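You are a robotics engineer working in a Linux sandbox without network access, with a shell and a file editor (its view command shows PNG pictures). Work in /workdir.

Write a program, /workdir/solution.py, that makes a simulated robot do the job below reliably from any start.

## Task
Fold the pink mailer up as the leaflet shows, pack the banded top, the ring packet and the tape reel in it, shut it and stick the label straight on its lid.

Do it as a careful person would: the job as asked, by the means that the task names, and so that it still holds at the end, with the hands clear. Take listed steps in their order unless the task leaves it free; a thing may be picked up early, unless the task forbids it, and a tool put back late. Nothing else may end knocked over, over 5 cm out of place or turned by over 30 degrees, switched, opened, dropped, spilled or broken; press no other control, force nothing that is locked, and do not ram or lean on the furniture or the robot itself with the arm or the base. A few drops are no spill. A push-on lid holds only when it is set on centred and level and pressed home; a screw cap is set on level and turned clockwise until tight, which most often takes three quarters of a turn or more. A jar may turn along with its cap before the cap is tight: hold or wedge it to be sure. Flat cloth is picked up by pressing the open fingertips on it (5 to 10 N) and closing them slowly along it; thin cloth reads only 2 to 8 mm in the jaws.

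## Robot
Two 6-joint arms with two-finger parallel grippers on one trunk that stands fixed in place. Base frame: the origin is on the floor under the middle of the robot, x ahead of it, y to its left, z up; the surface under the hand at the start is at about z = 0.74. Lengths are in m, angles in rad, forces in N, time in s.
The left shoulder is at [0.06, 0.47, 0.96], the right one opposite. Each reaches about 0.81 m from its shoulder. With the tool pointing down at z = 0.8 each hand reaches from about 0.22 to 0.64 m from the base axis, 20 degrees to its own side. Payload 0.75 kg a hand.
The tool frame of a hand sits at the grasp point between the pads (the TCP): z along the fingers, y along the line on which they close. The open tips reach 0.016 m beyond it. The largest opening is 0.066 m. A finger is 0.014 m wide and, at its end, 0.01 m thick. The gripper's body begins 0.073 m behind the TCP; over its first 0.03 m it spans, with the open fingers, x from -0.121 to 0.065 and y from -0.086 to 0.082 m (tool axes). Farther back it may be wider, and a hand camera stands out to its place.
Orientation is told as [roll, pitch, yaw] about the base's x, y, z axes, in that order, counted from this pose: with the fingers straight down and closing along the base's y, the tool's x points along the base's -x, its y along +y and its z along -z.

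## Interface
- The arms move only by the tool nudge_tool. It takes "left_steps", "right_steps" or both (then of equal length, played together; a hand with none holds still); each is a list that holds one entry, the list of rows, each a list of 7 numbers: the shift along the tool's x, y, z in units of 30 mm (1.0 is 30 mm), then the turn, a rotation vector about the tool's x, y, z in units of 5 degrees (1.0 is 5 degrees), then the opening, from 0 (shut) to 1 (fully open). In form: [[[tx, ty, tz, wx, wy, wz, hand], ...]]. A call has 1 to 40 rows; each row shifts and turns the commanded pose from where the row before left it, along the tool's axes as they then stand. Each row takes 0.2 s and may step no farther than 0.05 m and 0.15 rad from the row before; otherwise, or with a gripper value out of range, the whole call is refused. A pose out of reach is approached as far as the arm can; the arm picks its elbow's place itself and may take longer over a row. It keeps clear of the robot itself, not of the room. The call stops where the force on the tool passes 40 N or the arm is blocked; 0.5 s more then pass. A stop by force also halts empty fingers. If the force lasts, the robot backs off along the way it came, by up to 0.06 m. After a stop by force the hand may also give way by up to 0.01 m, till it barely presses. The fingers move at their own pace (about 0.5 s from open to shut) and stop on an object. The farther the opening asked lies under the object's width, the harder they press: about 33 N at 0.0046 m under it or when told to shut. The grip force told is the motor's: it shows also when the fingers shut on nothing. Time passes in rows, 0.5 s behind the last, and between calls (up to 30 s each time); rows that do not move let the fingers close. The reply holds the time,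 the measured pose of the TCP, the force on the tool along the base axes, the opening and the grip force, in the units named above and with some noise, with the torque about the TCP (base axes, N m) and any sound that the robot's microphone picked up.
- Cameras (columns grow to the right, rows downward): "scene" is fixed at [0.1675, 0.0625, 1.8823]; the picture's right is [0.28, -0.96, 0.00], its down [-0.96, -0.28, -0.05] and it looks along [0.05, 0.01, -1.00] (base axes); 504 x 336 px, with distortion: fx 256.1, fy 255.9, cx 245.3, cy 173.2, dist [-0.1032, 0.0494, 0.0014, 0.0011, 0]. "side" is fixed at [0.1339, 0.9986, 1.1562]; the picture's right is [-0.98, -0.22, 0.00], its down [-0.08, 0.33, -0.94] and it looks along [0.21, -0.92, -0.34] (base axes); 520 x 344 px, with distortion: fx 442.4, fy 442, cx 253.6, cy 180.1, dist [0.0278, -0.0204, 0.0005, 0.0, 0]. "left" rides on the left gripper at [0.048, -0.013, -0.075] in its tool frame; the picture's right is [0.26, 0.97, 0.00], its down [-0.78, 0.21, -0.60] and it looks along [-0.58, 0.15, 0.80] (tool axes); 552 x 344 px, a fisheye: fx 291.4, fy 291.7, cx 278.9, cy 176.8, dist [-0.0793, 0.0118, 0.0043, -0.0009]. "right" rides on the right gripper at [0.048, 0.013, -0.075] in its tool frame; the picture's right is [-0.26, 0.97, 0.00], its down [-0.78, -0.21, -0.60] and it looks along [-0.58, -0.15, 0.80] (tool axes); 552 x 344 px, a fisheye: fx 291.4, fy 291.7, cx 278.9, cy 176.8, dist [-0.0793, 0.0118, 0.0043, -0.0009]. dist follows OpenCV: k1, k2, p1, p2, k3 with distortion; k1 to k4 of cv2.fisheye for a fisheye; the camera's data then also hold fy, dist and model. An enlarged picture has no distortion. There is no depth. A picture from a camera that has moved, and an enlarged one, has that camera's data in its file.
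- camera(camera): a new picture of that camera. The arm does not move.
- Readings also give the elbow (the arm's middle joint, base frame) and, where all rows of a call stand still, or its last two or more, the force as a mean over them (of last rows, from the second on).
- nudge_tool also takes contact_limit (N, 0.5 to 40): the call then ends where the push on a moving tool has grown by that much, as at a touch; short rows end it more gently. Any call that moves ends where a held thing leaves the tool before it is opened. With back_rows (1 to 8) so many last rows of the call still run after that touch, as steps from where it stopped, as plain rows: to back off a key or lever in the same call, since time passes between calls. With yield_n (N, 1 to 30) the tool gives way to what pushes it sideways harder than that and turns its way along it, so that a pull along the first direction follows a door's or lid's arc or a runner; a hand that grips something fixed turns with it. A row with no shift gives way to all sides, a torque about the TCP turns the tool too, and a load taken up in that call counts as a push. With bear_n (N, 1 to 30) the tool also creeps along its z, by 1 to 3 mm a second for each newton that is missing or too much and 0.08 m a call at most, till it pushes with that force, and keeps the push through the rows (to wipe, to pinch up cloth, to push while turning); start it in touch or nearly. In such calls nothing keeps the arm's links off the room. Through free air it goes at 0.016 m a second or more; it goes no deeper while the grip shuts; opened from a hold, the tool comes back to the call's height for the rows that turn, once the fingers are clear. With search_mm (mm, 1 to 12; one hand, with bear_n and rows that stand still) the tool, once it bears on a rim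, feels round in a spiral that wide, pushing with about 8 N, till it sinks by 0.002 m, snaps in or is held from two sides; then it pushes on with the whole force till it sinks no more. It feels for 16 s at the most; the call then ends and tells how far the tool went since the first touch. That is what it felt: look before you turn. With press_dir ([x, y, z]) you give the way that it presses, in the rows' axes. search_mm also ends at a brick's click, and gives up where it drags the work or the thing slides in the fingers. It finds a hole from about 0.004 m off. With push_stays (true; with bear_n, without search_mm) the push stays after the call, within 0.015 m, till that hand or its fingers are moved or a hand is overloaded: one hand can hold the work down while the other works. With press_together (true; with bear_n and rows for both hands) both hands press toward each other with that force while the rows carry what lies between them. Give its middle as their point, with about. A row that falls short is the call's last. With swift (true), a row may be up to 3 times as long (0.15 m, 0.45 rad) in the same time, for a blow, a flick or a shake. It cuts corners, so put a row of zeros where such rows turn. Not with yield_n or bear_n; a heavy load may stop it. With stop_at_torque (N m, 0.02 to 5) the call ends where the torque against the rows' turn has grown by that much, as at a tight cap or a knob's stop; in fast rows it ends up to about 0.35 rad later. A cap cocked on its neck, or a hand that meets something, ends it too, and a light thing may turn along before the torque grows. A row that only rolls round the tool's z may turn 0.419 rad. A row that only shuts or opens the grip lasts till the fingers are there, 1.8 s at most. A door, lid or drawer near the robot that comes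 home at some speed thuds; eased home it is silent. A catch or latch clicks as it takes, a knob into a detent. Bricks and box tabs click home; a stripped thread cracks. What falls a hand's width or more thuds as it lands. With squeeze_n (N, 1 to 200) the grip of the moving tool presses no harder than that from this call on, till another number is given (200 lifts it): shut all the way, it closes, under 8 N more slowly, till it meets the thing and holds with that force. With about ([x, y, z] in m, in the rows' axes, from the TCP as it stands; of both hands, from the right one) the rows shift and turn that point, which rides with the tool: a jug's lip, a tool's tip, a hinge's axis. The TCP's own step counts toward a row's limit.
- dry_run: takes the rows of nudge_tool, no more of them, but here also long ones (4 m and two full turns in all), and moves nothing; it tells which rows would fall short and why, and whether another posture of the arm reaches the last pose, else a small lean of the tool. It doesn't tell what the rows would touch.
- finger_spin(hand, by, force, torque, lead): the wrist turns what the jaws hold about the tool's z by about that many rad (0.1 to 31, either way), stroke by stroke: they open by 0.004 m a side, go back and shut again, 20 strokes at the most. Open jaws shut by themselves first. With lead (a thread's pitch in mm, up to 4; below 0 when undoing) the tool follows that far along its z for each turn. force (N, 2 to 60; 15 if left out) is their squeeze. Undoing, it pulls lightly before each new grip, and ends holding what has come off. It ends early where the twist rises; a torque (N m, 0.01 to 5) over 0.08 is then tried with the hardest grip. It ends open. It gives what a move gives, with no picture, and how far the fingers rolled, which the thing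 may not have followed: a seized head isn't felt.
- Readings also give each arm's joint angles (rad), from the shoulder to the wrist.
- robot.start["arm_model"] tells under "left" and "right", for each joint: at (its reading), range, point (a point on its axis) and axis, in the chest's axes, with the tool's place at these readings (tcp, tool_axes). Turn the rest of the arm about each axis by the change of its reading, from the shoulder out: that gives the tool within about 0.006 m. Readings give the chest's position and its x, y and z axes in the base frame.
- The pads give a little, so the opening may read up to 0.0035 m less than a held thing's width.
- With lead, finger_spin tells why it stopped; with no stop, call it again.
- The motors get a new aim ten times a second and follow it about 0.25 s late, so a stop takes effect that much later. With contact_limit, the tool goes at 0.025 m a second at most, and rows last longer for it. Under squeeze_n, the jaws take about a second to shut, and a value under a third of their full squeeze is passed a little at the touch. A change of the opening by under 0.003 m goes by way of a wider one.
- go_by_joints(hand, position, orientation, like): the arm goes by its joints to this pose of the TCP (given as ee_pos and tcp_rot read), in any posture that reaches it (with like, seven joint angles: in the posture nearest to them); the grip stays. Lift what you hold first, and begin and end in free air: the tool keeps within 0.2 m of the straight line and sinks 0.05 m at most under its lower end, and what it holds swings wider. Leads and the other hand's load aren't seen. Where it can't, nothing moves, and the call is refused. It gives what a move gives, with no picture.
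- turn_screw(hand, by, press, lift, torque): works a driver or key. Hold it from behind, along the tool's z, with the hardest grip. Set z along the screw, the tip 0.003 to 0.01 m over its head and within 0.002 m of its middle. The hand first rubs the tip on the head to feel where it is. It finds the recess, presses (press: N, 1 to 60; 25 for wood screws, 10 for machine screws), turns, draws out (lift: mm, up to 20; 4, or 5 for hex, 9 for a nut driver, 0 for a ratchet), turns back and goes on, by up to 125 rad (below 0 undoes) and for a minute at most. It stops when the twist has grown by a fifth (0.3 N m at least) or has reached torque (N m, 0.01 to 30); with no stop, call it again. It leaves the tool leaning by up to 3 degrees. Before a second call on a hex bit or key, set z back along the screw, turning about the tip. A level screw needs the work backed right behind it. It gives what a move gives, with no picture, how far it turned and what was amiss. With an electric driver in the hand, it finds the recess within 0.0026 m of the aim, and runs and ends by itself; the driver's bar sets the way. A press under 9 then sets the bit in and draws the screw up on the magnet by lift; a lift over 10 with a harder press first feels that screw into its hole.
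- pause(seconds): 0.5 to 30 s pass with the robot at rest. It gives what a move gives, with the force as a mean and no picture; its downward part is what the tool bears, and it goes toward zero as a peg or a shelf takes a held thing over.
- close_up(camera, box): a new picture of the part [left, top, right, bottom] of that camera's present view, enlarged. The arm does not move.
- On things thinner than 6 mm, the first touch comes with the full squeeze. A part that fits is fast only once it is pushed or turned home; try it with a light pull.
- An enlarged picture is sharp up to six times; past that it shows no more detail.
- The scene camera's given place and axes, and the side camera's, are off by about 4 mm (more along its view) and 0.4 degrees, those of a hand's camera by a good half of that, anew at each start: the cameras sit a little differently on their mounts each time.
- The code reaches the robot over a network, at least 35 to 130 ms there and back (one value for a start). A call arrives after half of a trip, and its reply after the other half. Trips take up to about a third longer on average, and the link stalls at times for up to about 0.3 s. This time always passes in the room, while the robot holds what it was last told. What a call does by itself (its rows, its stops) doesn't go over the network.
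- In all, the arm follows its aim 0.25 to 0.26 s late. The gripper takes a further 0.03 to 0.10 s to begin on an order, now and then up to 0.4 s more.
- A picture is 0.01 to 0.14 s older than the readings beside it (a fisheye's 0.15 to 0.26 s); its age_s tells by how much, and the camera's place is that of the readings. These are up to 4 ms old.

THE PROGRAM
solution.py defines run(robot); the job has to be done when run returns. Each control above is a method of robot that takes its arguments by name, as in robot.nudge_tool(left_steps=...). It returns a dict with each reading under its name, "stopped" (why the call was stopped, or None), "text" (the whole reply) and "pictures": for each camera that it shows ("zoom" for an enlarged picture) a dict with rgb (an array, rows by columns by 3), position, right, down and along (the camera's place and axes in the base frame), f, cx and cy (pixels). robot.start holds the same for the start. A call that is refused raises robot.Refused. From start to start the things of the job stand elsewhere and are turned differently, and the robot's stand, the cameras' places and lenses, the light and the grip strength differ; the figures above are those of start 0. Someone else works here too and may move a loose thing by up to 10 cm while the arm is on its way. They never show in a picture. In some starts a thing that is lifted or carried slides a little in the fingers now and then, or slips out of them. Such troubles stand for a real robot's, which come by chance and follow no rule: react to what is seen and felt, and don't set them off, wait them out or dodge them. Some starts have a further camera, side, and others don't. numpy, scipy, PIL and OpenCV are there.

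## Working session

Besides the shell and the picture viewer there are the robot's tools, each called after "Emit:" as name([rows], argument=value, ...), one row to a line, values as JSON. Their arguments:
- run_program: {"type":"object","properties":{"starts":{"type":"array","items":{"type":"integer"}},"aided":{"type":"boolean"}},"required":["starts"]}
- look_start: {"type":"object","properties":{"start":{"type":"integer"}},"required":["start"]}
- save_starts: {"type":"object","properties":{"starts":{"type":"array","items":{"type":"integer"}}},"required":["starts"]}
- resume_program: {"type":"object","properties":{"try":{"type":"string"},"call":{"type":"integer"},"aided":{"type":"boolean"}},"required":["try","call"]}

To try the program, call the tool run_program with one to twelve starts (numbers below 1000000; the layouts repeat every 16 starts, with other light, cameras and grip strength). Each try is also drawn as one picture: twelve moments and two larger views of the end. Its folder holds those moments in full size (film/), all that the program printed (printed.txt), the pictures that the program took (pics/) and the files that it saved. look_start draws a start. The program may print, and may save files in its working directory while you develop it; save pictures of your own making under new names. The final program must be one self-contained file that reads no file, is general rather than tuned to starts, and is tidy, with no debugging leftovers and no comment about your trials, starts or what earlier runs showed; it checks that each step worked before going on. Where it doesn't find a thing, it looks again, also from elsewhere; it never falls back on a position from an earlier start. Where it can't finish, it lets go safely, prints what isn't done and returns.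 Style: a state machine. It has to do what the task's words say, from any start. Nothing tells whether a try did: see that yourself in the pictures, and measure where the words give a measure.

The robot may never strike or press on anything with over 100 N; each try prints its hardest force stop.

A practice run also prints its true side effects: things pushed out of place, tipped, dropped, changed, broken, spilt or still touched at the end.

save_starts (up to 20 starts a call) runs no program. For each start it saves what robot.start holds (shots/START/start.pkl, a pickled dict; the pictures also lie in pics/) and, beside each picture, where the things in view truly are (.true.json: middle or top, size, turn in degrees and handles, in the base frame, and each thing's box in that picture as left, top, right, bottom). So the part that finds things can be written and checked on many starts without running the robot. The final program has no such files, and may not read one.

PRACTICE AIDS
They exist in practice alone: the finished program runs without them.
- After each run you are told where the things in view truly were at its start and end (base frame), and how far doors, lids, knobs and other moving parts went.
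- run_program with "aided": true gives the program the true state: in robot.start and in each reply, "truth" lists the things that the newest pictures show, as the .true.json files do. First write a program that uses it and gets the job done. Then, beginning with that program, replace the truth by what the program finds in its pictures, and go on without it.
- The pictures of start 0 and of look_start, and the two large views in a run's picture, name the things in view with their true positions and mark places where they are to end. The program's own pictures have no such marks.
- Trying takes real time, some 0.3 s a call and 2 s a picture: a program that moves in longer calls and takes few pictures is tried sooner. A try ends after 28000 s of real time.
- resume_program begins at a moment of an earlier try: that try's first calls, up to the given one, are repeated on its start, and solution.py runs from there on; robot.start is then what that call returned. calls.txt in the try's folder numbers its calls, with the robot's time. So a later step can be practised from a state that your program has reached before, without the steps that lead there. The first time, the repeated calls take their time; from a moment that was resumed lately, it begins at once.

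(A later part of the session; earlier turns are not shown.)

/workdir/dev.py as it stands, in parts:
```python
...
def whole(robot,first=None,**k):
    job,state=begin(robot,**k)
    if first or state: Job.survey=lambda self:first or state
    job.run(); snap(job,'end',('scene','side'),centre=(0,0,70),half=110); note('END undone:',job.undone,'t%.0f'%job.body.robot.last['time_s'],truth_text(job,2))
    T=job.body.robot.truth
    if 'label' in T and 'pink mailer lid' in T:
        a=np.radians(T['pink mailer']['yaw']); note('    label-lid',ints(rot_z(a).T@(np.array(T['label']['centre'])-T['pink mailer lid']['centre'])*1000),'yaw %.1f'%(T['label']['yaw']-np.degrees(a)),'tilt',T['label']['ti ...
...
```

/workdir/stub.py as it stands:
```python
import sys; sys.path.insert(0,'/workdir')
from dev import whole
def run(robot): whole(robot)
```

Emit:
run_program(starts=[80], aided=true)

```text
start 80: the program ran to its end; ended at 45 s after 26 calls; force stops 1, the hardest at 40 N; side effects: none; picture: runs/105_start80/film.png
truly, at the start (base frame, m): pink mailer middle [0.26, 0.005, 0.741], turned -114.0 degrees; banded top middle [0.398, 0.374, 0.757], turned -94.0 degrees; pink mailer inside top [0.264, 0.003, 0.743], turned -114.0 degrees; ring packet middle [0.309, 0.486, 0.748], turned 176.0 degrees; tape reel middle [0.251, 0.37, 0.757], turned -98.0 degrees; label middle [0.276, -0.337, 0.815], turned -91.0 degrees; small green board middle [0.329, 0.384, 0.744], turned -98.0 degrees; pink mailer back wall middle [0.339, -0.03, 0.741], turned to -0.0 degrees (shut 90.0, open 0.0); pink mailer right back ear middle [0.296, -0.122, 0.741], turned to 0.0 degrees (shut 90.0, open 0.0); pink mailer right outer wall middle [0.211, -0.105, 0.741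], turned to -0.0 degrees (shut 90.0, open 0.0); pink mailer left back ear middle [0.379, 0.063, 0.741], turned to 0.0 degrees (shut 90.0, open 0.0); pink mailer front wall middle [0.183, 0.04, 0.741], turned to -0.0 degrees (shut 90.0, open 0.0); pink mailer lid middle [0.415, -0.064, 0.741], turned to -0.0 degrees (shut 90.0, open 0.0); pink mailer left outer wall middle [0.309, 0.115, 0.741], turned to -0.0 degrees (shut 90.0, open 0.0); pink mailer right front ear middle [0.142, -0.053, 0.741], turned to -0.0 degrees (shut 90.0, open 0.0); pink mailer right wall top middle [0.195, -0.141, 0.741], turned to 0.0 degrees (shut 90.0, open 0.0)
truly, at the end (base frame, m): pink mailer middle [0.26, 0.005, 0.741], turned -114.0 degrees; banded top middle [0.398, 0.374, 0.757], turned -94.0 degrees; pink mailer inside top [0.264, 0.003, 0.743], turned -114.0 degrees; ring packet middle [0.309, 0.486, 0.748], turned 176.0 degrees; tape reel middle [0.253, 0.367, 0.757], turned -96.0 degrees; label middle [0.276, -0.337, 0.815], turned -91.0 degrees; label feeder middle [0.316, -0.338, 0.777], turned -91.0 degrees; pink mailer right inner wall middle [0.179, -0.176, 0.741], turned to 0.0 degrees (shut 90.0, open 0.0); pink mailer right wall top middle [0.195, -0.141, 0.741], turned to 0.0 degrees (shut 90.0, open 0.0); pink mailer right lid wing middle [0.374, -0.154, 0.741], turned to 0.0 degrees (shut 90.0, open 0.0); pink mailer right back ear middle [0.296, -0.122, 0.741], turned to 0.0 degrees (shut 90.0, open 0.0); pink mailer right outer wall middle [0.211, -0.105, 0.741], turned to -0.0 degrees (shut 90.0, open 0.0); small green board middle [0.329, 0.384, 0.744], turned -98.0 degrees; pink mailer right front ear middle [0.142, -0.053, 0.741], turned to -0.0 degrees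 (shut 90.0, open 0.0); pink mailer lid middle [0.415, -0.064, 0.741], turned to -0.0 degrees (shut 90.0, open 0.0); pink mailer back wall middle [0.339, -0.03, 0.741], turned to -0.0 degrees (shut 90.0, open 0.0)
truly, parts that move: pink mailer back wall turns from 90 (shut) to 0 (open) degrees: -0 at the start, -0 to -0 on the way, -0 at the end; pink mailer right back ear turns from 90 (shut) to 0 (open) degrees: 0 at the start, 0 to 0 on the way, 0 at the end; pink mailer right outer wall turns from 90 (shut) to 0 (open) degrees: -0 at the start, -0 to -0 on the way, -0 at the end; pink mailer left back ear turns from 90 (shut) to 0 (open) degrees: 0 at the start, 0 to 0 on the way, 0 at the end; pink mailer front wall turns from 90 (shut) to 0 (open) degrees: -0 at the start, -0 to -0 on the way, -0 at the end; pink mailer lid turns from 90 (shut) to 0 (open) degrees: -0 at the start, -0 to -0 on the way, -0 at the end; pink mailer left outer wall turns from 90 (shut) to 0 (open) degrees: -0 at the start, -0 to -0 on the way, -0 at the end; pink mailer right front ear turns from 90 (shut) to 0 (open) degrees: -0 at the start, -0 to -0 on the way, -0 at the end
[(195, array([ 0.5  ,  0.204,  2.59 , -0.   ,  0.348, -2.379])), (180, array([ 0.5  ,  0.204,  2.59 , -0.   ,  0.348, -2.641])), (210, array([ 0.5  ,  0.204,  2.59 , -0.   ,  0.348, -2.118]))]
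  find tape reel left [0.255 0.365 0.   ] [0.251, 0.37, 0.757]
  find tape reel left [0.254 0.369 0.   ] [0.251, 0.37, 0.757]
[ 0.497 -0.293  2.445  0.     0.995 -2.384] (array([0.253, 0.365, 0.884]), array([[ 0.966,  0.258, -0.005],
       [ 0.258, -0.966,  0.003],
       [-0.004, -0.004, -1.   ]]))
  [14] MOVED tape reel [0.249, 0.364, 0.892] 13 [0.253, 0.368, 0.762] -96.0 1
  [26] STOP peel stopped in row 9 (right hand): the force on the tool passed its limit at 40 N (the readings are from after the stop); the commanded pose is now the measured one
T stopped in row 9 (right hand): the force on the tool passed its limit at 40 N (the readings are from after the stop); the commanded pose is now the measured one
(array([ 0.245, -0.352,  0.817]), array([[-0.998,  0.032,  0.06 ],
       [ 0.068,  0.492,  0.868],
       [-0.002,  0.87 , -0.493]])) [0. 0. 0.]
```

```bash
cd /workdir; cp stub.py solution.py; ls runs/102_start72/ck*shut* runs/102_start76/ck*shut* runs/102_start83/ck*shut* runs/102_start80/ck*pack* runs/102_start78/ck*roll*; cat > solution.py <<'EOF'
import sys; sys.path.insert(0,'/workdir')
from dev import whole
def run(robot): whole(robot, snaps=('tuck_in',), stop=lambda s: s[0]=='stick_label')
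EOF
```

```text
runs/102_start72/ck403_shut.pkl
runs/102_start72/ck430_shut.pkl
runs/102_start72/ck435_shut.pkl
runs/102_start72/ck440_shut.pkl
runs/102_start72/ck445_shut.pkl
runs/102_start76/ck459_shut.pkl
runs/102_start76/ck487_shut.pkl
runs/102_start76/ck492_shut.pkl
runs/102_start76/ck497_shut.pkl
runs/102_start78/ck266_roll_side.pkl
runs/102_start78/ck317_roll_side.pkl
runs/102_start78/ck345_roll_side.pkl
runs/102_start78/ck367_roll_side.pkl
runs/102_start78/ck387_roll_side.pkl
runs/102_start80/ck282_pack.pkl
runs/102_start80/ck299_pack.pkl
runs/102_start80/ck318_pack.pkl
runs/102_start80/ck336_pack.pkl
runs/102_start80/ck351_pack.pkl
runs/102_start80/ck366_pack.pkl
runs/102_start83/ck402_shut.pkl
runs/102_start83/ck428_shut.pkl
runs/102_start83/ck453_shut.pkl
runs/102_start83/ck481_shut.pkl
runs/102_start83/ck508_shut.pkl
runs/102_start83/ck535_shut.pkl
```

```bash
cd /workdir && cat solution.py && wc -l src/*.py && ls
```

```text
import sys; sys.path.insert(0,'/workdir')
from dev import whole
def run(robot): whole(robot, snaps=('tuck_in',), stop=lambda s: s[0]=='stick_label')
  485 src/a_base.py
  153 src/a_goods.py
  339 src/b_move.py
  760 src/c_work.py
  277 src/d_job.py
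 2014 total
__pycache__
an1.py
an2.py
an3.py
an4.py
an5.py
an6.py
an7.py
an8.py
an9.py
cal.pkl
clear.py
dev.py
ex1.py
ex2.py
ex3.py
fk.py
kin.py
kq.py
lab0.py
lay.py
lk.py
mont.py
old090
old095
old101
old102
opt.py
p1.py
pics
pr.sh
r.py
rect0.py
reg.py
rehearse.py
runs
s_ears.py
sh.py
shots
solution.py
src
stages.py
start0
stub.py
t1.py
t10.py
t11.py
t12.py
t13.py
t14.py
t15.py
t16.py
t17.py
t18.py
t19.py
t2.py
t20.py
t21.py
t22.py
t23.py
t24.py
t3.py
t30.py
t31.py
t32.py
t33.py
t34.py
t35.py
t4.py
t5.py
t6.py
t7.py
t8.py
t9.py
tab.py
tr.sh
v
vis.py
```

```bash
cd /workdir && cat src/b_move.py
```

```text
# ---------------------------------------------------------------- moving and looking

# Postures, as joint angles to stay near.
PLAIN = vec(1, 0.5, 1.5, 0, 1, 0)
CAMERA_AHEAD = vec(1, 0.5, 1.5, 0, 1, -2.5)
SIDE_ON = vec(0.5, 0.8, 1.6, -1.6, -0.9, 1.5)


def tool(azimuth, tilt, spin=0):
    """Tool axes in the mailer's frame, for a right hand. The hand leans by `tilt` degrees toward `azimuth`
    (0 is right, -90 the front); with no spin the fingers close level and the camera is underneath."""
    return rot_z(np.radians(azimuth)) @ rot_y(np.radians(tilt)) @ np.diag([1.0, -1, -1]) @ rot_z(np.radians(spin))


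def pad_tool(facing, out, side=0, camera=-90):
    """Tool axes with the fingers closing along the azimuth `facing`. The hand leans that way by `out` degrees, and by
    `side` degrees toward its camera, which stands `camera` degrees round from there."""
    return rot_z(np.radians(facing)) @ rot_y(np.radians(out)) @ tool(camera, side)


def pad_corner(R, grip, outward):
    """From the middle of the hand: the lower corner of the outer finger's pad, with the height of the lowest point."""
    y = R[:, 1] * np.sign(R[:, 1] @ outward)
    corner = 33 * grip * y - 7 * R[:, 0] * np.sign(R[2, 0].round(6))
    return corner + EZ * min(0, 10 * y[2])


def finger_shape(fingers):
    """Points on the edges of the fingers named by 1 and -1 (mm, in the tool's axes, from the inner edge of the end)."""
    z = np.arange(0, 90, 2.0)
    wide, thick = np.minimum(28, 7 + z * 0.32), np.clip(0.45 * z, 10, 26)
    return np.concatenate([np.c_[sx * x, sy * y, -z] for sx in (1, -1) for sy in fingers
                           for x, y in ((wide, 0 * z), (7 + 0 * z, thick), ((wide + 7) / 2, thick / 2))])


def against(R, folds, panels, uv, finger=0, grip=0.0, face=-1):
    """Where the hand is when a finger (0 for both, shut) touches, over `uv`, the outer face of some panels that lie
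    in one plane. With face=1 it is the inner face."""
    axes, shift = panel_frames(folds)[panels[0]]
    points = finger_shape([finger] if finger else [1, -1]) @ R.T @ axes + vec(*uv, 0)
    outlines = [np.array(PANELS[name][3], np.float32) for name in panels]
    over = [any(cv2.pointPolygonTest(o, (u, v), False) >= 0 for o in outlines) for u, v, _ in points]
    height = CARD * (face > 0) - face * (face * points[over, 2]).min()
    return axes @ vec(*uv, height) + shift - R[:, 1] * 33 * grip * finger


class Way:
    """A waypoint of the fingertips in the base frame. What is left out stays as it was."""

    def __init__(self, p=None, R=None, grip=None, force=None, speed=0.08, rows=1):
        self.p, self.R, self.grip, self.force, self.speed, self.rows = p, R, grip, force, speed, rows


class Body:
    """Both arms and the cameras."""

    def __init__(self, robot):
        self.robot = robot
        self.arms = {h: Arm(h, robot.start) for h in HANDS}
        self.scene = View(robot.start["pictures"]["scene"])
        self.scene.camera, self.scene_error = "scene", np.zeros(6)
        self.clicks = 0

    def call(self, name, **arguments):
        try:
            reply = getattr(self.robot, name)(**arguments)
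        except self.robot.Refused as refusal:
            raise Refusal(str(refusal))
        self.clicks += len(re.findall(r"heard:.*click", reply["text"]))
        if "left_joint angles" in reply:
            for arm in self.arms.values():
                arm.read(reply)
        return reply

    def halted(self):
        for arm in self.arms.values():
            arm.halted()

    def by_joints(self, hand, p, R, like):
        """Go through free air by the joints. This also ties the commanded pose to a known one."""
        arm = self.arms[hand]
        q = arm.reach(p, R, like)
        command = q - arm.offset - arm.trail(q, 0)
        tcp, axes = arm.chain(command, arm.TO_TCP)[:2]
        reply = self.call("go_by_joints", hand=hand, position=tcp.tolist(), like=np.insert(command, 2, 0).tolist(),
                          orientation=Rotation.from_matrix(axes @ DOWN).as_euler("xyz").tolist())
        if reply["stopped"]:
            self.halted()
            raise Trouble(reply["stopped"])
        arm.command, arm.aim, arm.force, arm.bias, arm.travel = command, arm.q, np.zeros(3), np.zeros(6), np.zeros(6)
        arm.lean = np.clip((q - arm.q) / (arm.trail(q, 0) - arm.trail(q, 1)), -1, 1)

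    def jump(self, hand, p, R, like=PLAIN):
        """Go through free air; where there is no direct way, by way of a pose above the goal."""
        self.arms[hand].reach(p, R, like)
        try:
            self.by_joints(hand, p, R, like)
        except Refusal:
            with suppress(Refusal):
                self.by_joints(hand, vec(0.33, -0.36 * SIGN[hand], 1.05), DOWN, PLAIN)
            with suppress(Refusal):
                self.by_joints(hand, vec(p[0], p[1], max(p[2], 1.0)), R, like)
            self.by_joints(hand, p, R, like)

    def leg(self, arm, state, way):
        """A function giving (p, R, grip, force) part of the way to a waypoint, and how many rows it needs."""
        q, grip0, force0 = state
        p0, R0 = arm.pose(q)
        p1, R1 = p0 if way.p is None else way.p, R0 if way.R is None else way.R
        grip1, force1 = grip0 if way.grip is None else way.grip, force0 if way.force is None else way.force
        twist = turn_of(R0.T @ R1)
        rows = max(way.rows, np.linalg.norm(p1 - p0) / (0.2 * way.speed), np.linalg.norm(twist) / 0.09,
                   np.linalg.norm(force1 - force0) / 4)
        notches = max(1, int(abs(grip1 - grip0) / 0.065))
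        return (lambda t: (p0 + (p1 - p0) * t, R0 @ turn(twist * t),
                           grip1 + (grip0 - grip1) * np.floor((1 - t) * notches + 0.49) / notches,
                           force0 + (force1 - force0) * t)), int(np.ceil(rows - 1e-6))

    def plan(self, ways):
        """Joint angles, grips and forces, row by row, for lists of waypoints that the hands pass together."""
        state = {h: (self.arms[h].aim, self.arms[h].grip, self.arms[h].force) for h in ways}
        steps = {h: [] for h in ways}
        for i in range(max(map(len, ways.values()))):
            legs = {h: self.leg(self.arms[h], state[h], w[i] if i < len(w) else Way()) for h, w in ways.items()}
            n = max(rows for _, rows in legs.values())
            for rows in (n, 2 * n, 4 * n):
                paths = {h: self.joint_path(self.arms[h], state[h][0], part, rows) for h, (part, _) in legs.items()}
                if all(paths.values()):
                    break
            else:
                raise Trouble("a hand cannot follow its path")
            for h, path in paths.items():
                steps[h] += path
                state[h] = path[-1]
        return steps

    @staticmethod
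    def joint_path(arm, q, part, rows):
        path = []
        for t in np.arange(1, rows + 1) / rows:
            p, R, grip, force = part(t)
            before, q = q, arm.solve(p, R, q)
            if q is None or np.abs(q - before).max() > 0.2:
                return None
            path.append((q, grip, force))
        return path

    def move(self, ways, free=False, holding=False, **options):
        """Pass the waypoints. `free` says that the hands end touching nothing, `holding` that they carry a thing."""
        steps = self.plan(ways)
        for h in steps:
            self.arms[h].travel = np.zeros(6)
            if free:
                self.arms[h].bias = np.zeros(6)
        first, stops, length = 0, 0, max(map(len, steps.values()))
        while first < length:
            rows = {h + "_steps": [[self.arms[h].row_to(*s) for s in steps[h][first:first + 40]]] for h in steps}
            try:
                stopped = self.call("nudge_tool", **rows, **options)["stopped"]
            except Refusal as refusal:
                stopped = str(refusal)
            if not stopped:
                first += 40
                continue
            still = {arm: (arm.aim, arm.force, arm.lean, arm.bias) for h, arm in self.arms.items() if h not in ways}
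            self.halted()
            # Card that only leant on a finger counts as a held thing too: go on, and let the other hand press again.
            row, stops = re.search(r"in row (\d+)", stopped), stops + 1
            require(row and "held thing left" in stopped and not holding and stops < 10, stopped)
            first += max(0, int(row.group(1)) - 1)
            for arm, state in still.items():
                arm.aim, arm.force, arm.lean, arm.bias = state
                steps[arm.hand] = [(arm.aim, arm.grip, arm.force)] * length
            for h, path in steps.items():
                q, grip, force = path[first]
                path[first:first] = [(part, grip, force) for part in np.linspace(self.arms[h].aim, q, 4)[1:3]]
            length += 2
        for h in ways if free else ():
            self.arms[h].learn()

    def error(self, hand):
        """How far the fingertips are from where they were sent."""
        arm = self.arms[hand]
        return arm.pose()[0] - arm.pose(arm.aim)[0]

    def settle(self, *hands, within=1.5 * MM):
        """Work off what friction has left of the last move. Only for hands that touch nothing."""
        for _ in range(3):
            off = [h for h in hands if np.linalg.norm(self.error(h)) > within]
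            if not off:
                return
            rows = {}
            for h in off:
                arm = self.arms[h]
                goal, miss = arm.aim, arm.q - arm.aim
                sliding = (miss * arm.lean < 0) & (np.abs(arm.lean) > 0.9)
                arm.bias += 0.5 * miss * sliding
                arm.aim = goal + miss * (np.abs(miss) > 0.0008)
                rows[h + "_steps"] = [[arm.row_to(goal, arm.grip, arm.force)]]
            self.call("nudge_tool", **rows)

    def picture(self, camera, box=None):
        if box is None:
            view = View(self.call("camera", camera=camera)["pictures"][camera])
        else:
            view = View(self.call("close_up", camera=camera, box=[int(round(x)) for x in box])["pictures"]["zoom"])
        view.camera = camera
        view.reading = self.arms[camera].reading if camera in self.arms else None
        self.correct(view)
        view.hide([hull for hand, arm in self.arms.items() if hand != camera for hull in arm.hulls()])
        return view

    def correct(self, view):
        """Put the camera of a view where it truly was."""
        R, t = view.told
        if view.camera in self.arms:
            arm = self.arms[view.camera]
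            view.R, view.t = hand_camera(arm, view, arm.offset, arm.mount)
        elif view.camera == "scene":
            view.R, view.t = turn(self.scene_error[:3]) @ R, t + self.scene_error[3:]

    def from_above(self, points, margin=0.02):
        """An enlarged scene picture that holds these points."""
        q = self.scene.project(points)
        pad = margin * self.scene.data["f"] / np.linalg.norm(np.mean(points, 0) - self.scene.t)
        h, w = self.scene.light.shape
        low, high = np.maximum(q.min(0) - pad, 0), np.minimum(q.max(0) + pad, [w, h])
        return self.picture("scene", [*low, *high])


def hand_camera(arm, view, offset, mount):
    p0, R0 = arm.pose(view.reading)
    p1, R1 = arm.pose(view.reading + offset)
    return R1 @ turn(mount[:3]) @ R0.T @ view.told[0], p1 + R1 @ (R0.T @ (view.told[1] - p0) + mount[3:])


def find_blank(view):
    """The place of the flat blank, by laying its shape over the pink of a picture in all turns."""
    cell = 0.004
    xs, ys = np.arange(-0.1, 0.85, cell), np.arange(-0.6, 0.6, cell)
    q = view.project(np.stack(np.meshgrid(xs, ys, [TABLE + CARD * MM], indexing="ij"), -1)[:, :, 0])
    score = (view.sample(view.evidence, q) * view.inside(q)).astype(np.float32)
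    half = np.array([p for line in BLANK_HALF for p in line])
    shape = np.r_[half, half[::-1] * [-1, 1]]
    best = (-np.inf,)
    for yaw in np.radians(np.arange(-70, 71, 2)):
        pattern = np.zeros((161, 161), np.float32)
        corners = np.c_[shape, np.zeros(len(shape))] @ rot_z(yaw - np.pi / 2).T * MM / cell + 80
        cv2.fillPoly(pattern, [np.round(corners[:, 1::-1]).astype(np.int32)], 1)
        fit = cv2.filter2D(score, -1, pattern, borderType=cv2.BORDER_CONSTANT) / pattern.sum()
        i, j = np.unravel_index(fit.argmax(), fit.shape)
        best = max(best, (fit[i, j], xs[i], ys[j], yaw))
    return fit_blank(view, Place(*best[1:])) if best[0] > 0.5 else None


def fit_blank(view, place, reaches=(10, 5, 3)):
    P, N = blank_outline()
    for reach in reaches:
        seen, edge, normal = view.match_outline(place.at(P), N @ place.R.T, reach)
        if seen.sum() < 60:
            return None
        fit = least_squares(lambda x: ((view.project(Place(*x).at(P[seen])) - edge) * normal).sum(1), place.x,
                            loss="cauchy", f_scale=reach / 8, x_scale=0.01)
        place = Place(*fit.x)
    return place


def locate_camera(view, place):
    """Move a view's camera to where the flat blank says it is; gives the weight matrix of that pose, or None."""
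    P, N = blank_outline()
    P, N = place.at(P), N @ place.R.T
    for reach in (36, 24, 14, 8, 5, 4):
        seen, edge, normal = view.match_outline(P, N, reach)
        if seen.sum() < 40:
            return None

        def misfit(x):
            q = view.project(P[seen], turn(x[:3]) @ view.R, view.t + x[3:])
            return np.r_[((q - edge) * normal).sum(1), x[:3] * 3, x[3:] * 30]

        fit = least_squares(misfit, np.zeros(6), loss="soft_l1" if reach > 10 else "cauchy", f_scale=reach / 10,
                            x_scale=0.01)
        view.R, view.t = turn(fit.x[:3]) @ view.R, view.t + fit.x[3:]
    if (np.abs(fit.fun[:-6]) < 0.5).sum() < max(90, 0.75 * seen.sum()):
        return None
    spread = np.linalg.inv(fit.jac.T @ fit.jac) * 0.36 + np.diag([0.001 ** 2] * 3 + [0.0003 ** 2] * 3)
    return np.linalg.cholesky(np.linalg.inv(spread)).T


def calibrate_arms(body, place, views):
    """Fit the joints' offsets, the cameras' mounts and the blank's place to located hand pictures."""
    def misfit(x):
        true, out = Place(*(place.x + x[24:])), []
        spin = true.R @ place.R.T
        for view, weight in views:
            own = x[:12] if view.camera == "left" else x[12:24]
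            R, t = hand_camera(body.arms[view.camera], view, own[:6], own[6:])
            out += list(weight @ np.r_[turn_of(spin @ view.R @ R.T), true.at(place.local(view.t)) - t])
        return np.r_[out, x / np.r_[np.tile([0.015, 0.006, 0.008, 0.04, 0.04, 0.04] + [0.003] * 6, 2), [0.01] * 3]]

    while True:
        require(all(sum(view.camera == hand for view, _ in views) > 2 for hand in HANDS), "the hands' cameras did not see the blank")
        fit = least_squares(misfit, np.zeros(27), loss="soft_l1", x_scale=0.01)
        errors = np.sqrt(np.mean(fit.fun[:-27].reshape(-1, 6) ** 2, 1))
        if errors.max() < 2.5:
            break
        views.pop(errors.argmax())
    for arm, own in zip(body.arms.values(), (fit.x[:12], fit.x[12:24])):
        arm.aim = arm.aim + own[:6] - arm.offset
        arm.offset, arm.mount = own[:6], own[6:]
    return Place(*(place.x + fit.x[24:]))


def calibrate_scene(body, place, view):
    """Fit the scene camera's pose to a picture of the blank at a known place."""
    P, N = blank_outline()
    P, N = place.at(P), N @ place.R.T
    for reach in (14, 6, 3):
        seen, edge, normal = view.match_outline(P, N, reach)

        def misfit(x):
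            q = view.project(P[seen], turn(x[:3]) @ view.told[0], view.told[1] + x[3:])
            return np.r_[((q - edge) * normal).sum(1), x / 0.005]

        body.scene_error = least_squares(misfit, body.scene_error, loss="soft_l1", f_scale=0.5, x_scale=0.01).x
        body.correct(view)
    body.correct(body.scene)


def body_clearance(p, R, points):
    """How far (mm) some points are from the gripper's rail, camera and bracket."""
    local = (points - p) @ R / MM
    return min(np.linalg.norm(np.maximum(0, np.maximum(low - local, local - high)), axis=1).min()
               for low, high in Arm.PARTS[:3])


BASE_EDGE = np.array([(x, y, 0.833) for x in (0.10, 0.12, 0.14, 0.16, 0.18) for y in np.arange(-0.7, 0.7, 0.02)])
```

```bash
cd /workdir && sed -n 1,420p src/c_work.py
```

```text
# ---------------------------------------------------------------- the hands' work

# Where a hand presses the mailer down: fingertips, tool axes, opening, and how far aside it comes in.
HOLDS = {"floor": (vec(0, -15, 6), tool(0, 33), 0, 0), "floor front": (vec(0, -28, 6), tool(0, 33), 0, 0),
         "front": (vec(20, -75, 6), tool(0, 22, -90), 0, 0), "flap": (vec(142, 0, 6), tool(0, 33), 1, 0),
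         "side": (vec(75, -14, 80), tool(0, 36), 0.72, 25)}
FLAP_END, FLAP_GRIP = (232.8, -22), (215, -22)
CARRY_HEIGHT = TABLE + 0.145


class Anchor:
    """A hand that presses the mailer down, with its pose and the mailer's place at one moment."""

    def __init__(self, arm, spot, place):
        self.arm, self.hand, self.spot, self.place = arm, arm.hand, spot, place
        self.p, self.R = arm.pose()

    def place_now(self):
        """The card has gone where the hand has."""
        p, R = self.arm.pose()
        yaw = turn_of(R @ self.R.T)[2]
        return Place(*(p + rot_z(yaw) @ (self.place.origin - self.p))[:2], self.place.x[2] + yaw)

    def pose_for(self, goal):
        return goal.at(self.place.local(self.p)), goal.R @ self.place.R.T @ self.R


class Work:
    """The motions of the job, and what is known of the mailer. Poses in the mailer's frame are written for the right
    hand; the left hand's are their mirror images."""

    def __init__(self, robot):
        self.body = Body(robot)
        self.arms = self.body.arms
        self.place = None
        self.folds = {}
        self.loose = {}
        self.anchor = None
        self.carried = {}

    def way(self, hand, p=None, R=None, force=None, place=None, **rest):
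        place = place or self.place
        mirror = np.diag([SIGN[hand], 1.0, 1.0])
        return Way(None if p is None else place.at(mirror @ p),
                   None if R is None else place.R @ mirror @ R @ np.diag([1.0, SIGN[hand], 1.0]),
                   force=None if force is None else place.R @ mirror @ force, **rest)

    def tip(self, hand):
        return self.place.local(self.arms[hand].pose()[0]) * [SIGN[hand], 1, 1]

    def miss(self, hand):
        """How far (mm) the fingertips are from where they were sent."""
        return self.body.error(hand) @ self.place.R / MM * [SIGN[hand], 1, 1]

    def point(self, panel, uv, folds):
        """Where a point of a panel is with these folds."""
        R, t = panel_frames(folds)[panel]
        return R @ vec(*uv, CARD / 2) + t

    def go(self, hand, *ways, free=False, **options):
        self.body.move({hand: [self.way(hand, **w) for w in ways]}, free, **options)

    def fly(self, hand, p, R, like=PLAIN):
        way = self.way(hand, p, R)
        self.body.jump(hand, way.p, way.R, like)

    def park(self, hand):
        p = vec(0.30, -0.42 * SIGN[hand], 1.03)
        if np.linalg.norm(self.arms[hand].pose()[0] - p) > 0.01:
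            self.body.jump(hand, p, DOWN)

    # -- letting go

    def put_back(self, hand):
        if hand in self.carried:
            p, R, width = self.carried.pop(hand)
            if self.arms[hand].width > width:
                here = self.arms[hand].pose()[0]
                self.body.move({hand: [Way(vec(*here[:2], max(here[2], CARRY_HEIGHT))), Way(vec(*p[:2], CARRY_HEIGHT), R),
                                       Way(p + 0.02 * EZ), Way(p + 0.002 * EZ, speed=0.03)]}, holding=True)

    def withdraw(self, hand):
        arm = self.arms[hand]
        p, R = arm.pose()
        if p[2] < TABLE + 0.26:
            grip = max(arm.grip, min(1, arm.width / 0.066 + 0.2))
            self.body.move({hand: [Way(p, R, grip, 0 * EZ, rows=3), Way(rows=2)]}, squeeze_n=200)
            self.body.move({hand: [Way(p - 0.09 * R[:, 2], speed=0.05)]})
            self.body.move({hand: [Way(p - 0.09 * R[:, 2] + 0.05 * EZ)]})

    def let_go(self):
        """Put back what is carried, open the fingers, draw both hands out and park them; a pressing hand goes last."""
        last, self.anchor = self.anchor and self.anchor.hand, None
        for hand in sorted(HANDS, key=lambda h: h == last):
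            for step in (self.put_back, self.withdraw, self.park):
                with suppress(Trouble):
                    step(hand)

    # -- finding and calibrating

    def limber(self):
        """Move both hands up, down, out and in through free air, to learn their joints' friction."""
        for x, y, z in ((0.36, 0.26, 0.93), (0.36, 0.26, 0.96), (0.40, 0.21, 0.96), (0.40, 0.21, 0.92), (0.36, 0.26, 0.94),
                        (0.39, 0.22, 0.92), (0.39, 0.22, 0.96), (0.35, 0.27, 0.96), (0.35, 0.27, 0.92), (0.30, 0.42, 1.03)):
            self.body.move({h: [Way(vec(x, -y * SIGN[h], z), DOWN, 1, speed=0.1)] for h in HANDS}, free=True)

    def overlook(self, hand, x, y):
        """A picture of the table round a point, taken from above with a hand's camera."""
        R = DOWN @ rot_y(np.radians(20))
        self.body.jump(hand, vec(x - 0.04, y, 1.03), R)
        return self.body.picture(hand)

    def search_blank(self):
        """The flat blank's place, and an enlarged scene picture of it."""
        rough = find_blank(self.body.picture("scene"))
        for hand in HANDS:
            if rough is None:
                rough = find_blank(self.overlook(hand, 0.36, -0.1 * SIGN[hand]))
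                self.park(hand)
        require(rough, "the flat mailer was not found")
        above = self.body.from_above(rough.at(blank_outline()[0]))
        place = fit_blank(above, rough)
        require(place, "the flat mailer was not found")
        return place, above

    def blank_views(self, hand):
        """Pictures of the blank from several sides, each with its camera located by it."""
        views, square = [], Place(*self.place.x[:2], 0)
        ways = [self.way(hand, vec(u, v, w), tool(*angles), place=square, speed=0.12) for u, v, w, *angles in (
            (80, -10, 150, -60, 20, 30), (40, 60, 110, -80, 35, 0), (90, 40, 100, 20, 30, 80),
            (110, 0, 140, -30, 10, -30), (70, -20, 90, -70, 30, -70), (30, 30, 130, -30, 35, -20))]
        self.body.jump(hand, ways[0].p, ways[0].R)
        for way in ways:
            with suppress(Trouble):
                self.body.move({hand: [way, Way(rows=2)]}, free=True)
                view = self.body.picture(hand)
                views.append((view, locate_camera(view, self.place)))
        self.park(hand)
        return [(view, weight) for view, weight in views if weight is not None]

    def look(self, spans=None, least=0.55):
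        """Find the mailer from above, with its loose folds and those in `spans`, each within its span of angles."""
        spans = {**self.loose, **(spans or {})}

        def picture(place, margin):
            poses = self.folds, {**self.folds, **{name: low for name, (low, _) in spans.items()}}
            return self.body.from_above(np.concatenate([rim_points(place, f, self.body.scene.t) for f in poses]), margin)

        found = measure_mailer(picture(self.place, 0.05), self.place, self.folds, spans)
        if found[2] < 0.75:
            rough = find_mailer(picture(self.place, 0.16), self.place, self.folds)
            found = max(found, measure_mailer(picture(rough, 0.05), rough, self.folds, spans), key=lambda f: f[2])
        require(found[2] > least, "the mailer does not look as it should")
        self.believe(*found[:2])

    def believe(self, place, folds):
        self.place, self.folds = place, folds
        if self.anchor:
            self.anchor = Anchor(self.anchor.arm, self.anchor.spot, place)

    def look_aside(self, hand, spans):
        """Measure folds from the side with a hand's camera."""
        self.fly(hand, vec(182, 0, 238), tool(0, 35))
        self.go(hand, dict(grip=1, rows=3))
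        place, folds, fit = measure_mailer(self.body.picture(hand), self.place, self.folds, spans)
        require(fit > 0.4, "the mailer does not look as it should from the side")
        self.believe(Place(place.x[0], *self.place.x[1:]), folds)

    # -- holding the mailer down and moving it

    def pin(self, hand, spot):
        """Stand the fingertips on the card and press."""
        p, R, grip, aside = HOLDS[spot]
        self.fly(hand, p + [aside, 0, 90], R)
        self.go(hand, dict(p=p + [aside, 0, 25], R=R, grip=grip), dict(p=p + 10 * EZ), free=True)
        self.body.settle(hand)
        self.go(hand, dict(p=p, speed=0.02), dict(force=-14 * EZ))
        self.anchor = Anchor(self.arms[hand], spot, self.place)
        if abs(self.miss(hand)[2]) > 2:
            self.bear(self.anchor)

    def bear(self, *anchors):
        """Press with the full force from where the fingertips truly stand."""
        poses = {a.hand: a.arm.pose() for a in anchors}
        self.body.move({h: [Way(p + 3 * MM * EZ, R, force=-14 * EZ), Way(p)] for h, (p, R) in poses.items()})

    def unpin(self):
        anchor, self.anchor = self.anchor, None
        self.place = anchor.place_now()
        self.body.move({anchor.hand: [Way(*anchor.pose_for(self.place), force=0 * EZ)]})
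        p, aside = self.tip(anchor.hand), HOLDS[anchor.spot][3]
        self.go(anchor.hand, dict(p=p + [aside / 2, 0, 25], speed=0.04), dict(p=p + [aside, 0, 90]), free=True)

    def hands_off(self):
        if self.anchor:
            self.park(other(self.anchor.hand))
            self.unpin()
        for hand in HANDS:
            self.park(hand)

    def hold(self, hand, spot):
        """Have one hand press the mailer down and the other one out of the way, and look."""
        if self.anchor and (self.anchor.hand, self.anchor.spot) == (hand, spot) and self.arms[hand].load[2] > 12:
            self.park(other(hand))
        else:
            self.hands_off()
            self.look()
            self.pin(hand, spot)
        expected = self.place
        self.look()
        require(np.linalg.norm(self.place.origin - expected.origin) < 0.02, "the mailer has moved under the hand")

    def drag(self, goal):
        """Bring the mailer to a place with the hand that presses its side flap down; to turn it, with both hands."""
        for _ in range(4):
            off, anchors = np.abs((goal.x - self.place.x) / [0.012, 0.018, 0.07]), [self.anchor]
            if off.max() < 1:
                return
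            if off[2] > 1:
                self.pin(other(self.anchor.hand), "flap")
                anchors.append(self.anchor)
            pull, path = 6 * unit(goal.origin - self.place.origin), np.linspace(self.place.x, goal.x, 4)[1:]
            self.body.move({a.hand: [Way(force=pull - 10 * EZ), *(Way(*a.pose_for(Place(*x)), speed=0.05) for x in path)]
                            for a in anchors})
            self.bear(*anchors)
            if len(anchors) > 1:
                self.unpin()
                self.park(anchors[1].hand)
            self.anchor, self.place = anchors[0], anchors[0].place_now()
            self.look()
        raise Trouble("the mailer did not slide along")

    def shove(self, goal):
        """Drag the flat blank toward a place, with the shut fingers of each hand on a side flap."""
        start = self.place
        end = Place(*goal.x[:2], start.x[2] + np.clip(goal.x[2] - start.x[2], -0.36, 0.36))
        lag = np.clip(end.x - start.x, [-0.009, -0.004, -0.035], [0.009, 0.004, 0.035])
        stance = Place(np.clip(start.x[0], 0.29, 0.35), start.x[1], 0)

        def stand(height, place=start, **rest):
            ways = {h: self.way(h, vec(95, 0, height), tool(0, 15, 90), place=stance, **rest) for h in HANDS}
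            return {h: Way(place.at(start.local(w.p)), place.R @ start.R.T @ w.R, 0, w.force, w.speed)
                    for h, w in ways.items()}

        def both(*steps, free=False):
            self.body.move({h: [s[h] for s in steps] for h in HANDS}, free)

        for hand, way in stand(90).items():
            if np.linalg.norm(turn_of(way.R.T @ self.arms[hand].pose()[1])) > 0.5:
                self.body.jump(hand, way.p, way.R)
        both(stand(90, speed=0.15), stand(12), free=True)
        both(stand(4, speed=0.03), stand(4, force=-6 * EZ))
        both(*[stand(4, Place(*x), speed=0.05) for x in np.linspace(start.x, end.x + lag, 4)[1:]])
        both(stand(4, end, force=0 * EZ), stand(40, end))
        self.place = end

    # -- getting hold of a side flap

    def lift_edge(self, hand, low):
        """Lay the outer finger's pad against the end of a flat side flap, aiming `low` mm under the table's top, bend the
        flap up by friction and ease it back, which leaves its edge off the table. Tells whether the edge came along."""
        def raised(a, aside=(-2, 0, 0), push=10, **rest):
            edge = self.point("right inner", FLAP_END, {"right top": a / 2, "right inner": a / 2}) - (CARD / 2 + low) * EZ
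            return dict(p=edge - pad_corner(R, grip, EX) + aside, R=R, grip=grip,
                        force=-push * np.interp(a, [20, 58], [1, 0.5]) * vec(cosd(a), 0, sind(a)), **{"speed": 0.05, **rest})

        arm, R, grip = self.arms[hand], pad_tool(0, 3), 0.85
        self.go(hand, raised(0, (10, 0, 30), 0, speed=0.1), raised(0, (6, 0, 10), 0), free=True)
        self.body.settle(hand)
        unloaded = arm.width
        self.go(hand, raised(0, (6, 0, 0), 0, speed=0.02), raised(0, rows=3), raised(6, rows=12), *map(raised, (12, 22, 33, 45)),
                dict(rows=5))
        caught = arm.width - unloaded > 0.4 * MM
        self.go(hand, *map(raised, (33, 22, 15) if caught else ()), raised(15, (10, 0, 0), 0), free=True)
        return caught

    def pinch_flap(self, hand):
        """Swing up the end of a side flap and shut the fingers on it. The other hand presses the card down."""
        def raised(a, away=0):
            R = pad_tool(0, np.interp(a, [12, 62], [10, 28]))
            edge = self.point("right inner", FLAP_END, {"right top": a})
            return dict(p=edge - 28 * R[:, 1] * np.sign(R[0, 1]) + 15 * R[:, 2] + away * EX, R=R, grip=0.85, speed=0.06,
                        force=vec(-cosd(a), 0, -sind(a)) * np.interp(a, [30, 55], [4, 0]) * (away == 0))

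        self.fly(hand, vec(*FLAP_GRIP, 90), pad_tool(0, 8))
        if self.folds.pop(hand + " top", 0) < 10:
            for low in (1.8, 2.5, 2.5, 4, 4):
                if self.lift_edge(hand, low):
                    break
        self.go(hand, dict(raised(12.5, 12), speed=0.03), free=True)
        self.go(hand, dict(raised(12.5), rows=3), *[raised(a) for a in np.linspace(12.5, 62, 8)[1:]])
        self.go(hand, dict(p=self.point("right inner", FLAP_GRIP, {"right top": 62}), grip=0.12, rows=5), dict(grip=0),
                dict(rows=2))
        self.check_pinch(hand)
        self.folds[hand + " top"] = 15

    def check_pinch(self, hand):
        require(self.arms[hand].width > 1.2 * MM, "the %s hand does not hold the card" % hand)

    # -- the back and front walls

    def fork(self, a, crease="back"):
        """The right hand's pose with the lid between its open fingers, when the back wall stands at this angle, or
        when the whole blank is raised by this angle about the front crease."""
        R, grip = tool(0, 60, np.interp(a, [10, 146], [80, -35])), np.interp(a, [100, 101], [1, 0.5])
        p = against(R, {"back": a}, ["lid"], (60, np.interp(a, [30, 100], [171, 151])), -1, grip)
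        if crease == "front":
            p = p + 98 * vec(0, cosd(a) - 1, sind(a))
        return dict(p=np.maximum(p, [-np.inf, -np.inf, 41]), R=R, grip=grip)

    def enter_fork(self, a):
        entry = self.fork(a)
        self.fly("right", vec(200, 100, 200), entry["R"], SIDE_ON + [0, 0, 0, 0, 0, 0.7])
        self.go("right", dict(entry, p=entry["p"] + [95, 0, 30]), dict(entry, p=entry["p"] + [90, 0, 0]),
                dict(entry, speed=0.05), free=True)
        require(np.linalg.norm(self.miss("right")) < 10, "no finger got under the lid")

    def swing_fork(self, start, end, crease="back"):
        angles = np.linspace(start, end, int(abs(end - start) / 9) + 2)[1:]
        self.go("right", *[self.fork(a, crease) for a in angles], free=True)

    def leave_fork(self, a):
        leave = self.fork(a)
        self.go("right", dict(p=leave["p"] - 110 * leave["R"][:, 2]), free=True)

    def tip_blank(self):
        """Tip the blank about its front edge by the pinched left flap, and hand it over to a finger under the lid."""
        p, R = self.tip("left"), pad_tool(0, 28)
        pitch, pivot = turn(np.radians(10) * EX), vec(0, -121, 0)
        tipped = dict(p=pitch @ (p - pivot) + pivot + 2 * EZ, R=pitch @ R, speed=0.04)
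        self.go("left", tipped)
        self.place = Place(max(self.place.x[0], 0.33), *self.place.x[1:])
        self.go("left", tipped)
        self.check_pinch("left")
        self.enter_fork(0)
        self.go("left", dict(p=p + 15 * EZ, R=R, speed=0.04), dict(grip=0.6), dict(p=p + 15 * EZ - 70 * R[:, 2]))

    def break_creases(self):
        """With a finger under the lid, bend the creases of both long walls, so that these stay off the table."""
        self.pin("left", "front")
        self.swing_fork(6, 58, "front")
        self.swing_fork(58, 10, "front")
        self.unpin()
        self.folds["front"] = 15
        self.pin("left", "floor front")
        self.swing_fork(15, 78)
        self.swing_fork(78, 20)
        self.leave_fork(20)
        self.folds["back"] = 30

    def overfold_back(self, angle):
        rest = self.folds["back"]
        self.enter_fork(rest - 10)
        self.swing_fork(rest - 10, angle)
        self.body.call("pause", seconds=20)
        self.swing_fork(angle, 68)
        self.leave_fork(68)
        self.folds["back"] = 80

    def overfold_front(self, angle):
        def push(a, grip=0.5):
            R = pad_tool(-90, np.interp(a, [50, 110], [10, 32]), 8, 90)
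            if a < 65:
                p = self.point("front", (30, -121.3), {"front": a}) - pad_corner(R, grip, -EY)
                p = p + R[:, 2] * np.interp(a, [12, 22], [10, 16])
            else:
                p = against(R, {"front": a}, ["front"], (25, -104), 1, grip)
            along = vec(0, cosd(a), -sind(a))
            return dict(p=p, R=R, grip=grip, speed=0.06, force=along * np.interp(a, [25, 55], [4, 0]))

        rest = np.clip(self.folds["front"], 12, 64)
        entry, leave = dict(push(rest, 1), force=0 * EZ), push(68)
        self.fly("right", entry["p"] + [0, -8, 80], entry["R"])
        self.go("right", dict(entry, p=entry["p"] + [0, -8, 30]), dict(entry, p=entry["p"] + [0, -8, 0]), free=True)
        self.go("right", dict(push(rest, 1), rows=3), *[push(a, np.interp(a, [45, 70], [1, 0.6])) for a in np.linspace(rest, 70, 7)[1:]])
        self.go("right", *[push(a) for a in np.linspace(70, angle, 9)[1:]], free=True)
        self.body.call("pause", seconds=20)
        self.go("right", *[push(a) for a in np.linspace(angle, 68, 7)[1:]], dict(p=leave["p"] - 50 * leave["R"][:, 2]),
                dict(p=vec(190, -100, 150)), free=True)
        self.folds["front"] = 78

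    def erect(self, hand, wall):
        """Push a long wall in from outside until it is upright."""
        R, panel, uv = (tool(-10, 30), "front", (35, -110)) if wall == "front" else (tool(20, 60), "right wing", (86, 138))
        away = EY if wall == "back" else -EY

        def touch(a):
            return against(R, {wall: a}, [panel], uv)

        before, after = touch(self.folds[wall]) + 12 * away, touch(86) + 14 * away
        aside = vec(20, 0, 50) if wall == "front" else vec(85, 10, 20)
        self.fly(hand, before + aside + [40, 0, 60], R)
        self.go(hand, dict(p=before + aside, R=R, grip=0), dict(p=before), free=True)
        self.go(hand, dict(p=touch(95), speed=0.04), dict(rows=3))
        self.go(hand, dict(p=after, speed=0.04), dict(p=after + aside), dict(p=after + aside + [40, 0, 60], speed=0.12), free=True)
        self.folds[wall] = 86

    # -- the ears and the side walls

    def push_ear(self, hand, wall, angle=116):
        """Push an ear in with the shut fingers, low down, so that its wall stays as it stands."""
        ear = "right %s ear" % wall

        def push(a, force=0):
            R, folds = tool(np.interp(a, [0, 80], [10, -20]) if wall == "back" else -20, 50, 10), {**self.folds, ear: a}
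            return dict(p=against(R, folds, [ear], (113, 62 if wall == "back" else -62)), R=R, grip=0, speed=0.06,
                        force=force * panel_frames(folds)[ear][0][:, 2])

        entry = push(0)
        aside = entry["p"] + [0, 12 if wall == "back" else -12, 0]
        if self.tip(hand)[2] > 150:
            self.fly(hand, aside + [60, 0, 70], entry["R"])
        self.go(hand, dict(entry, p=aside + [35, 0, 35], speed=0.1), dict(entry, p=aside), free=True)
        self.go(hand, *[push(a, np.interp(a, [0, 40], [0, 5])) for a in np.linspace(0, angle, 9)], dict(rows=5))
        self.go(hand, push(60), dict(p=push(60)["p"] + [45, 0, 25]), free=True)
        self.folds["%s %s ear" % (hand, wall)] = 60

    def spread_ears(self, hand):
```

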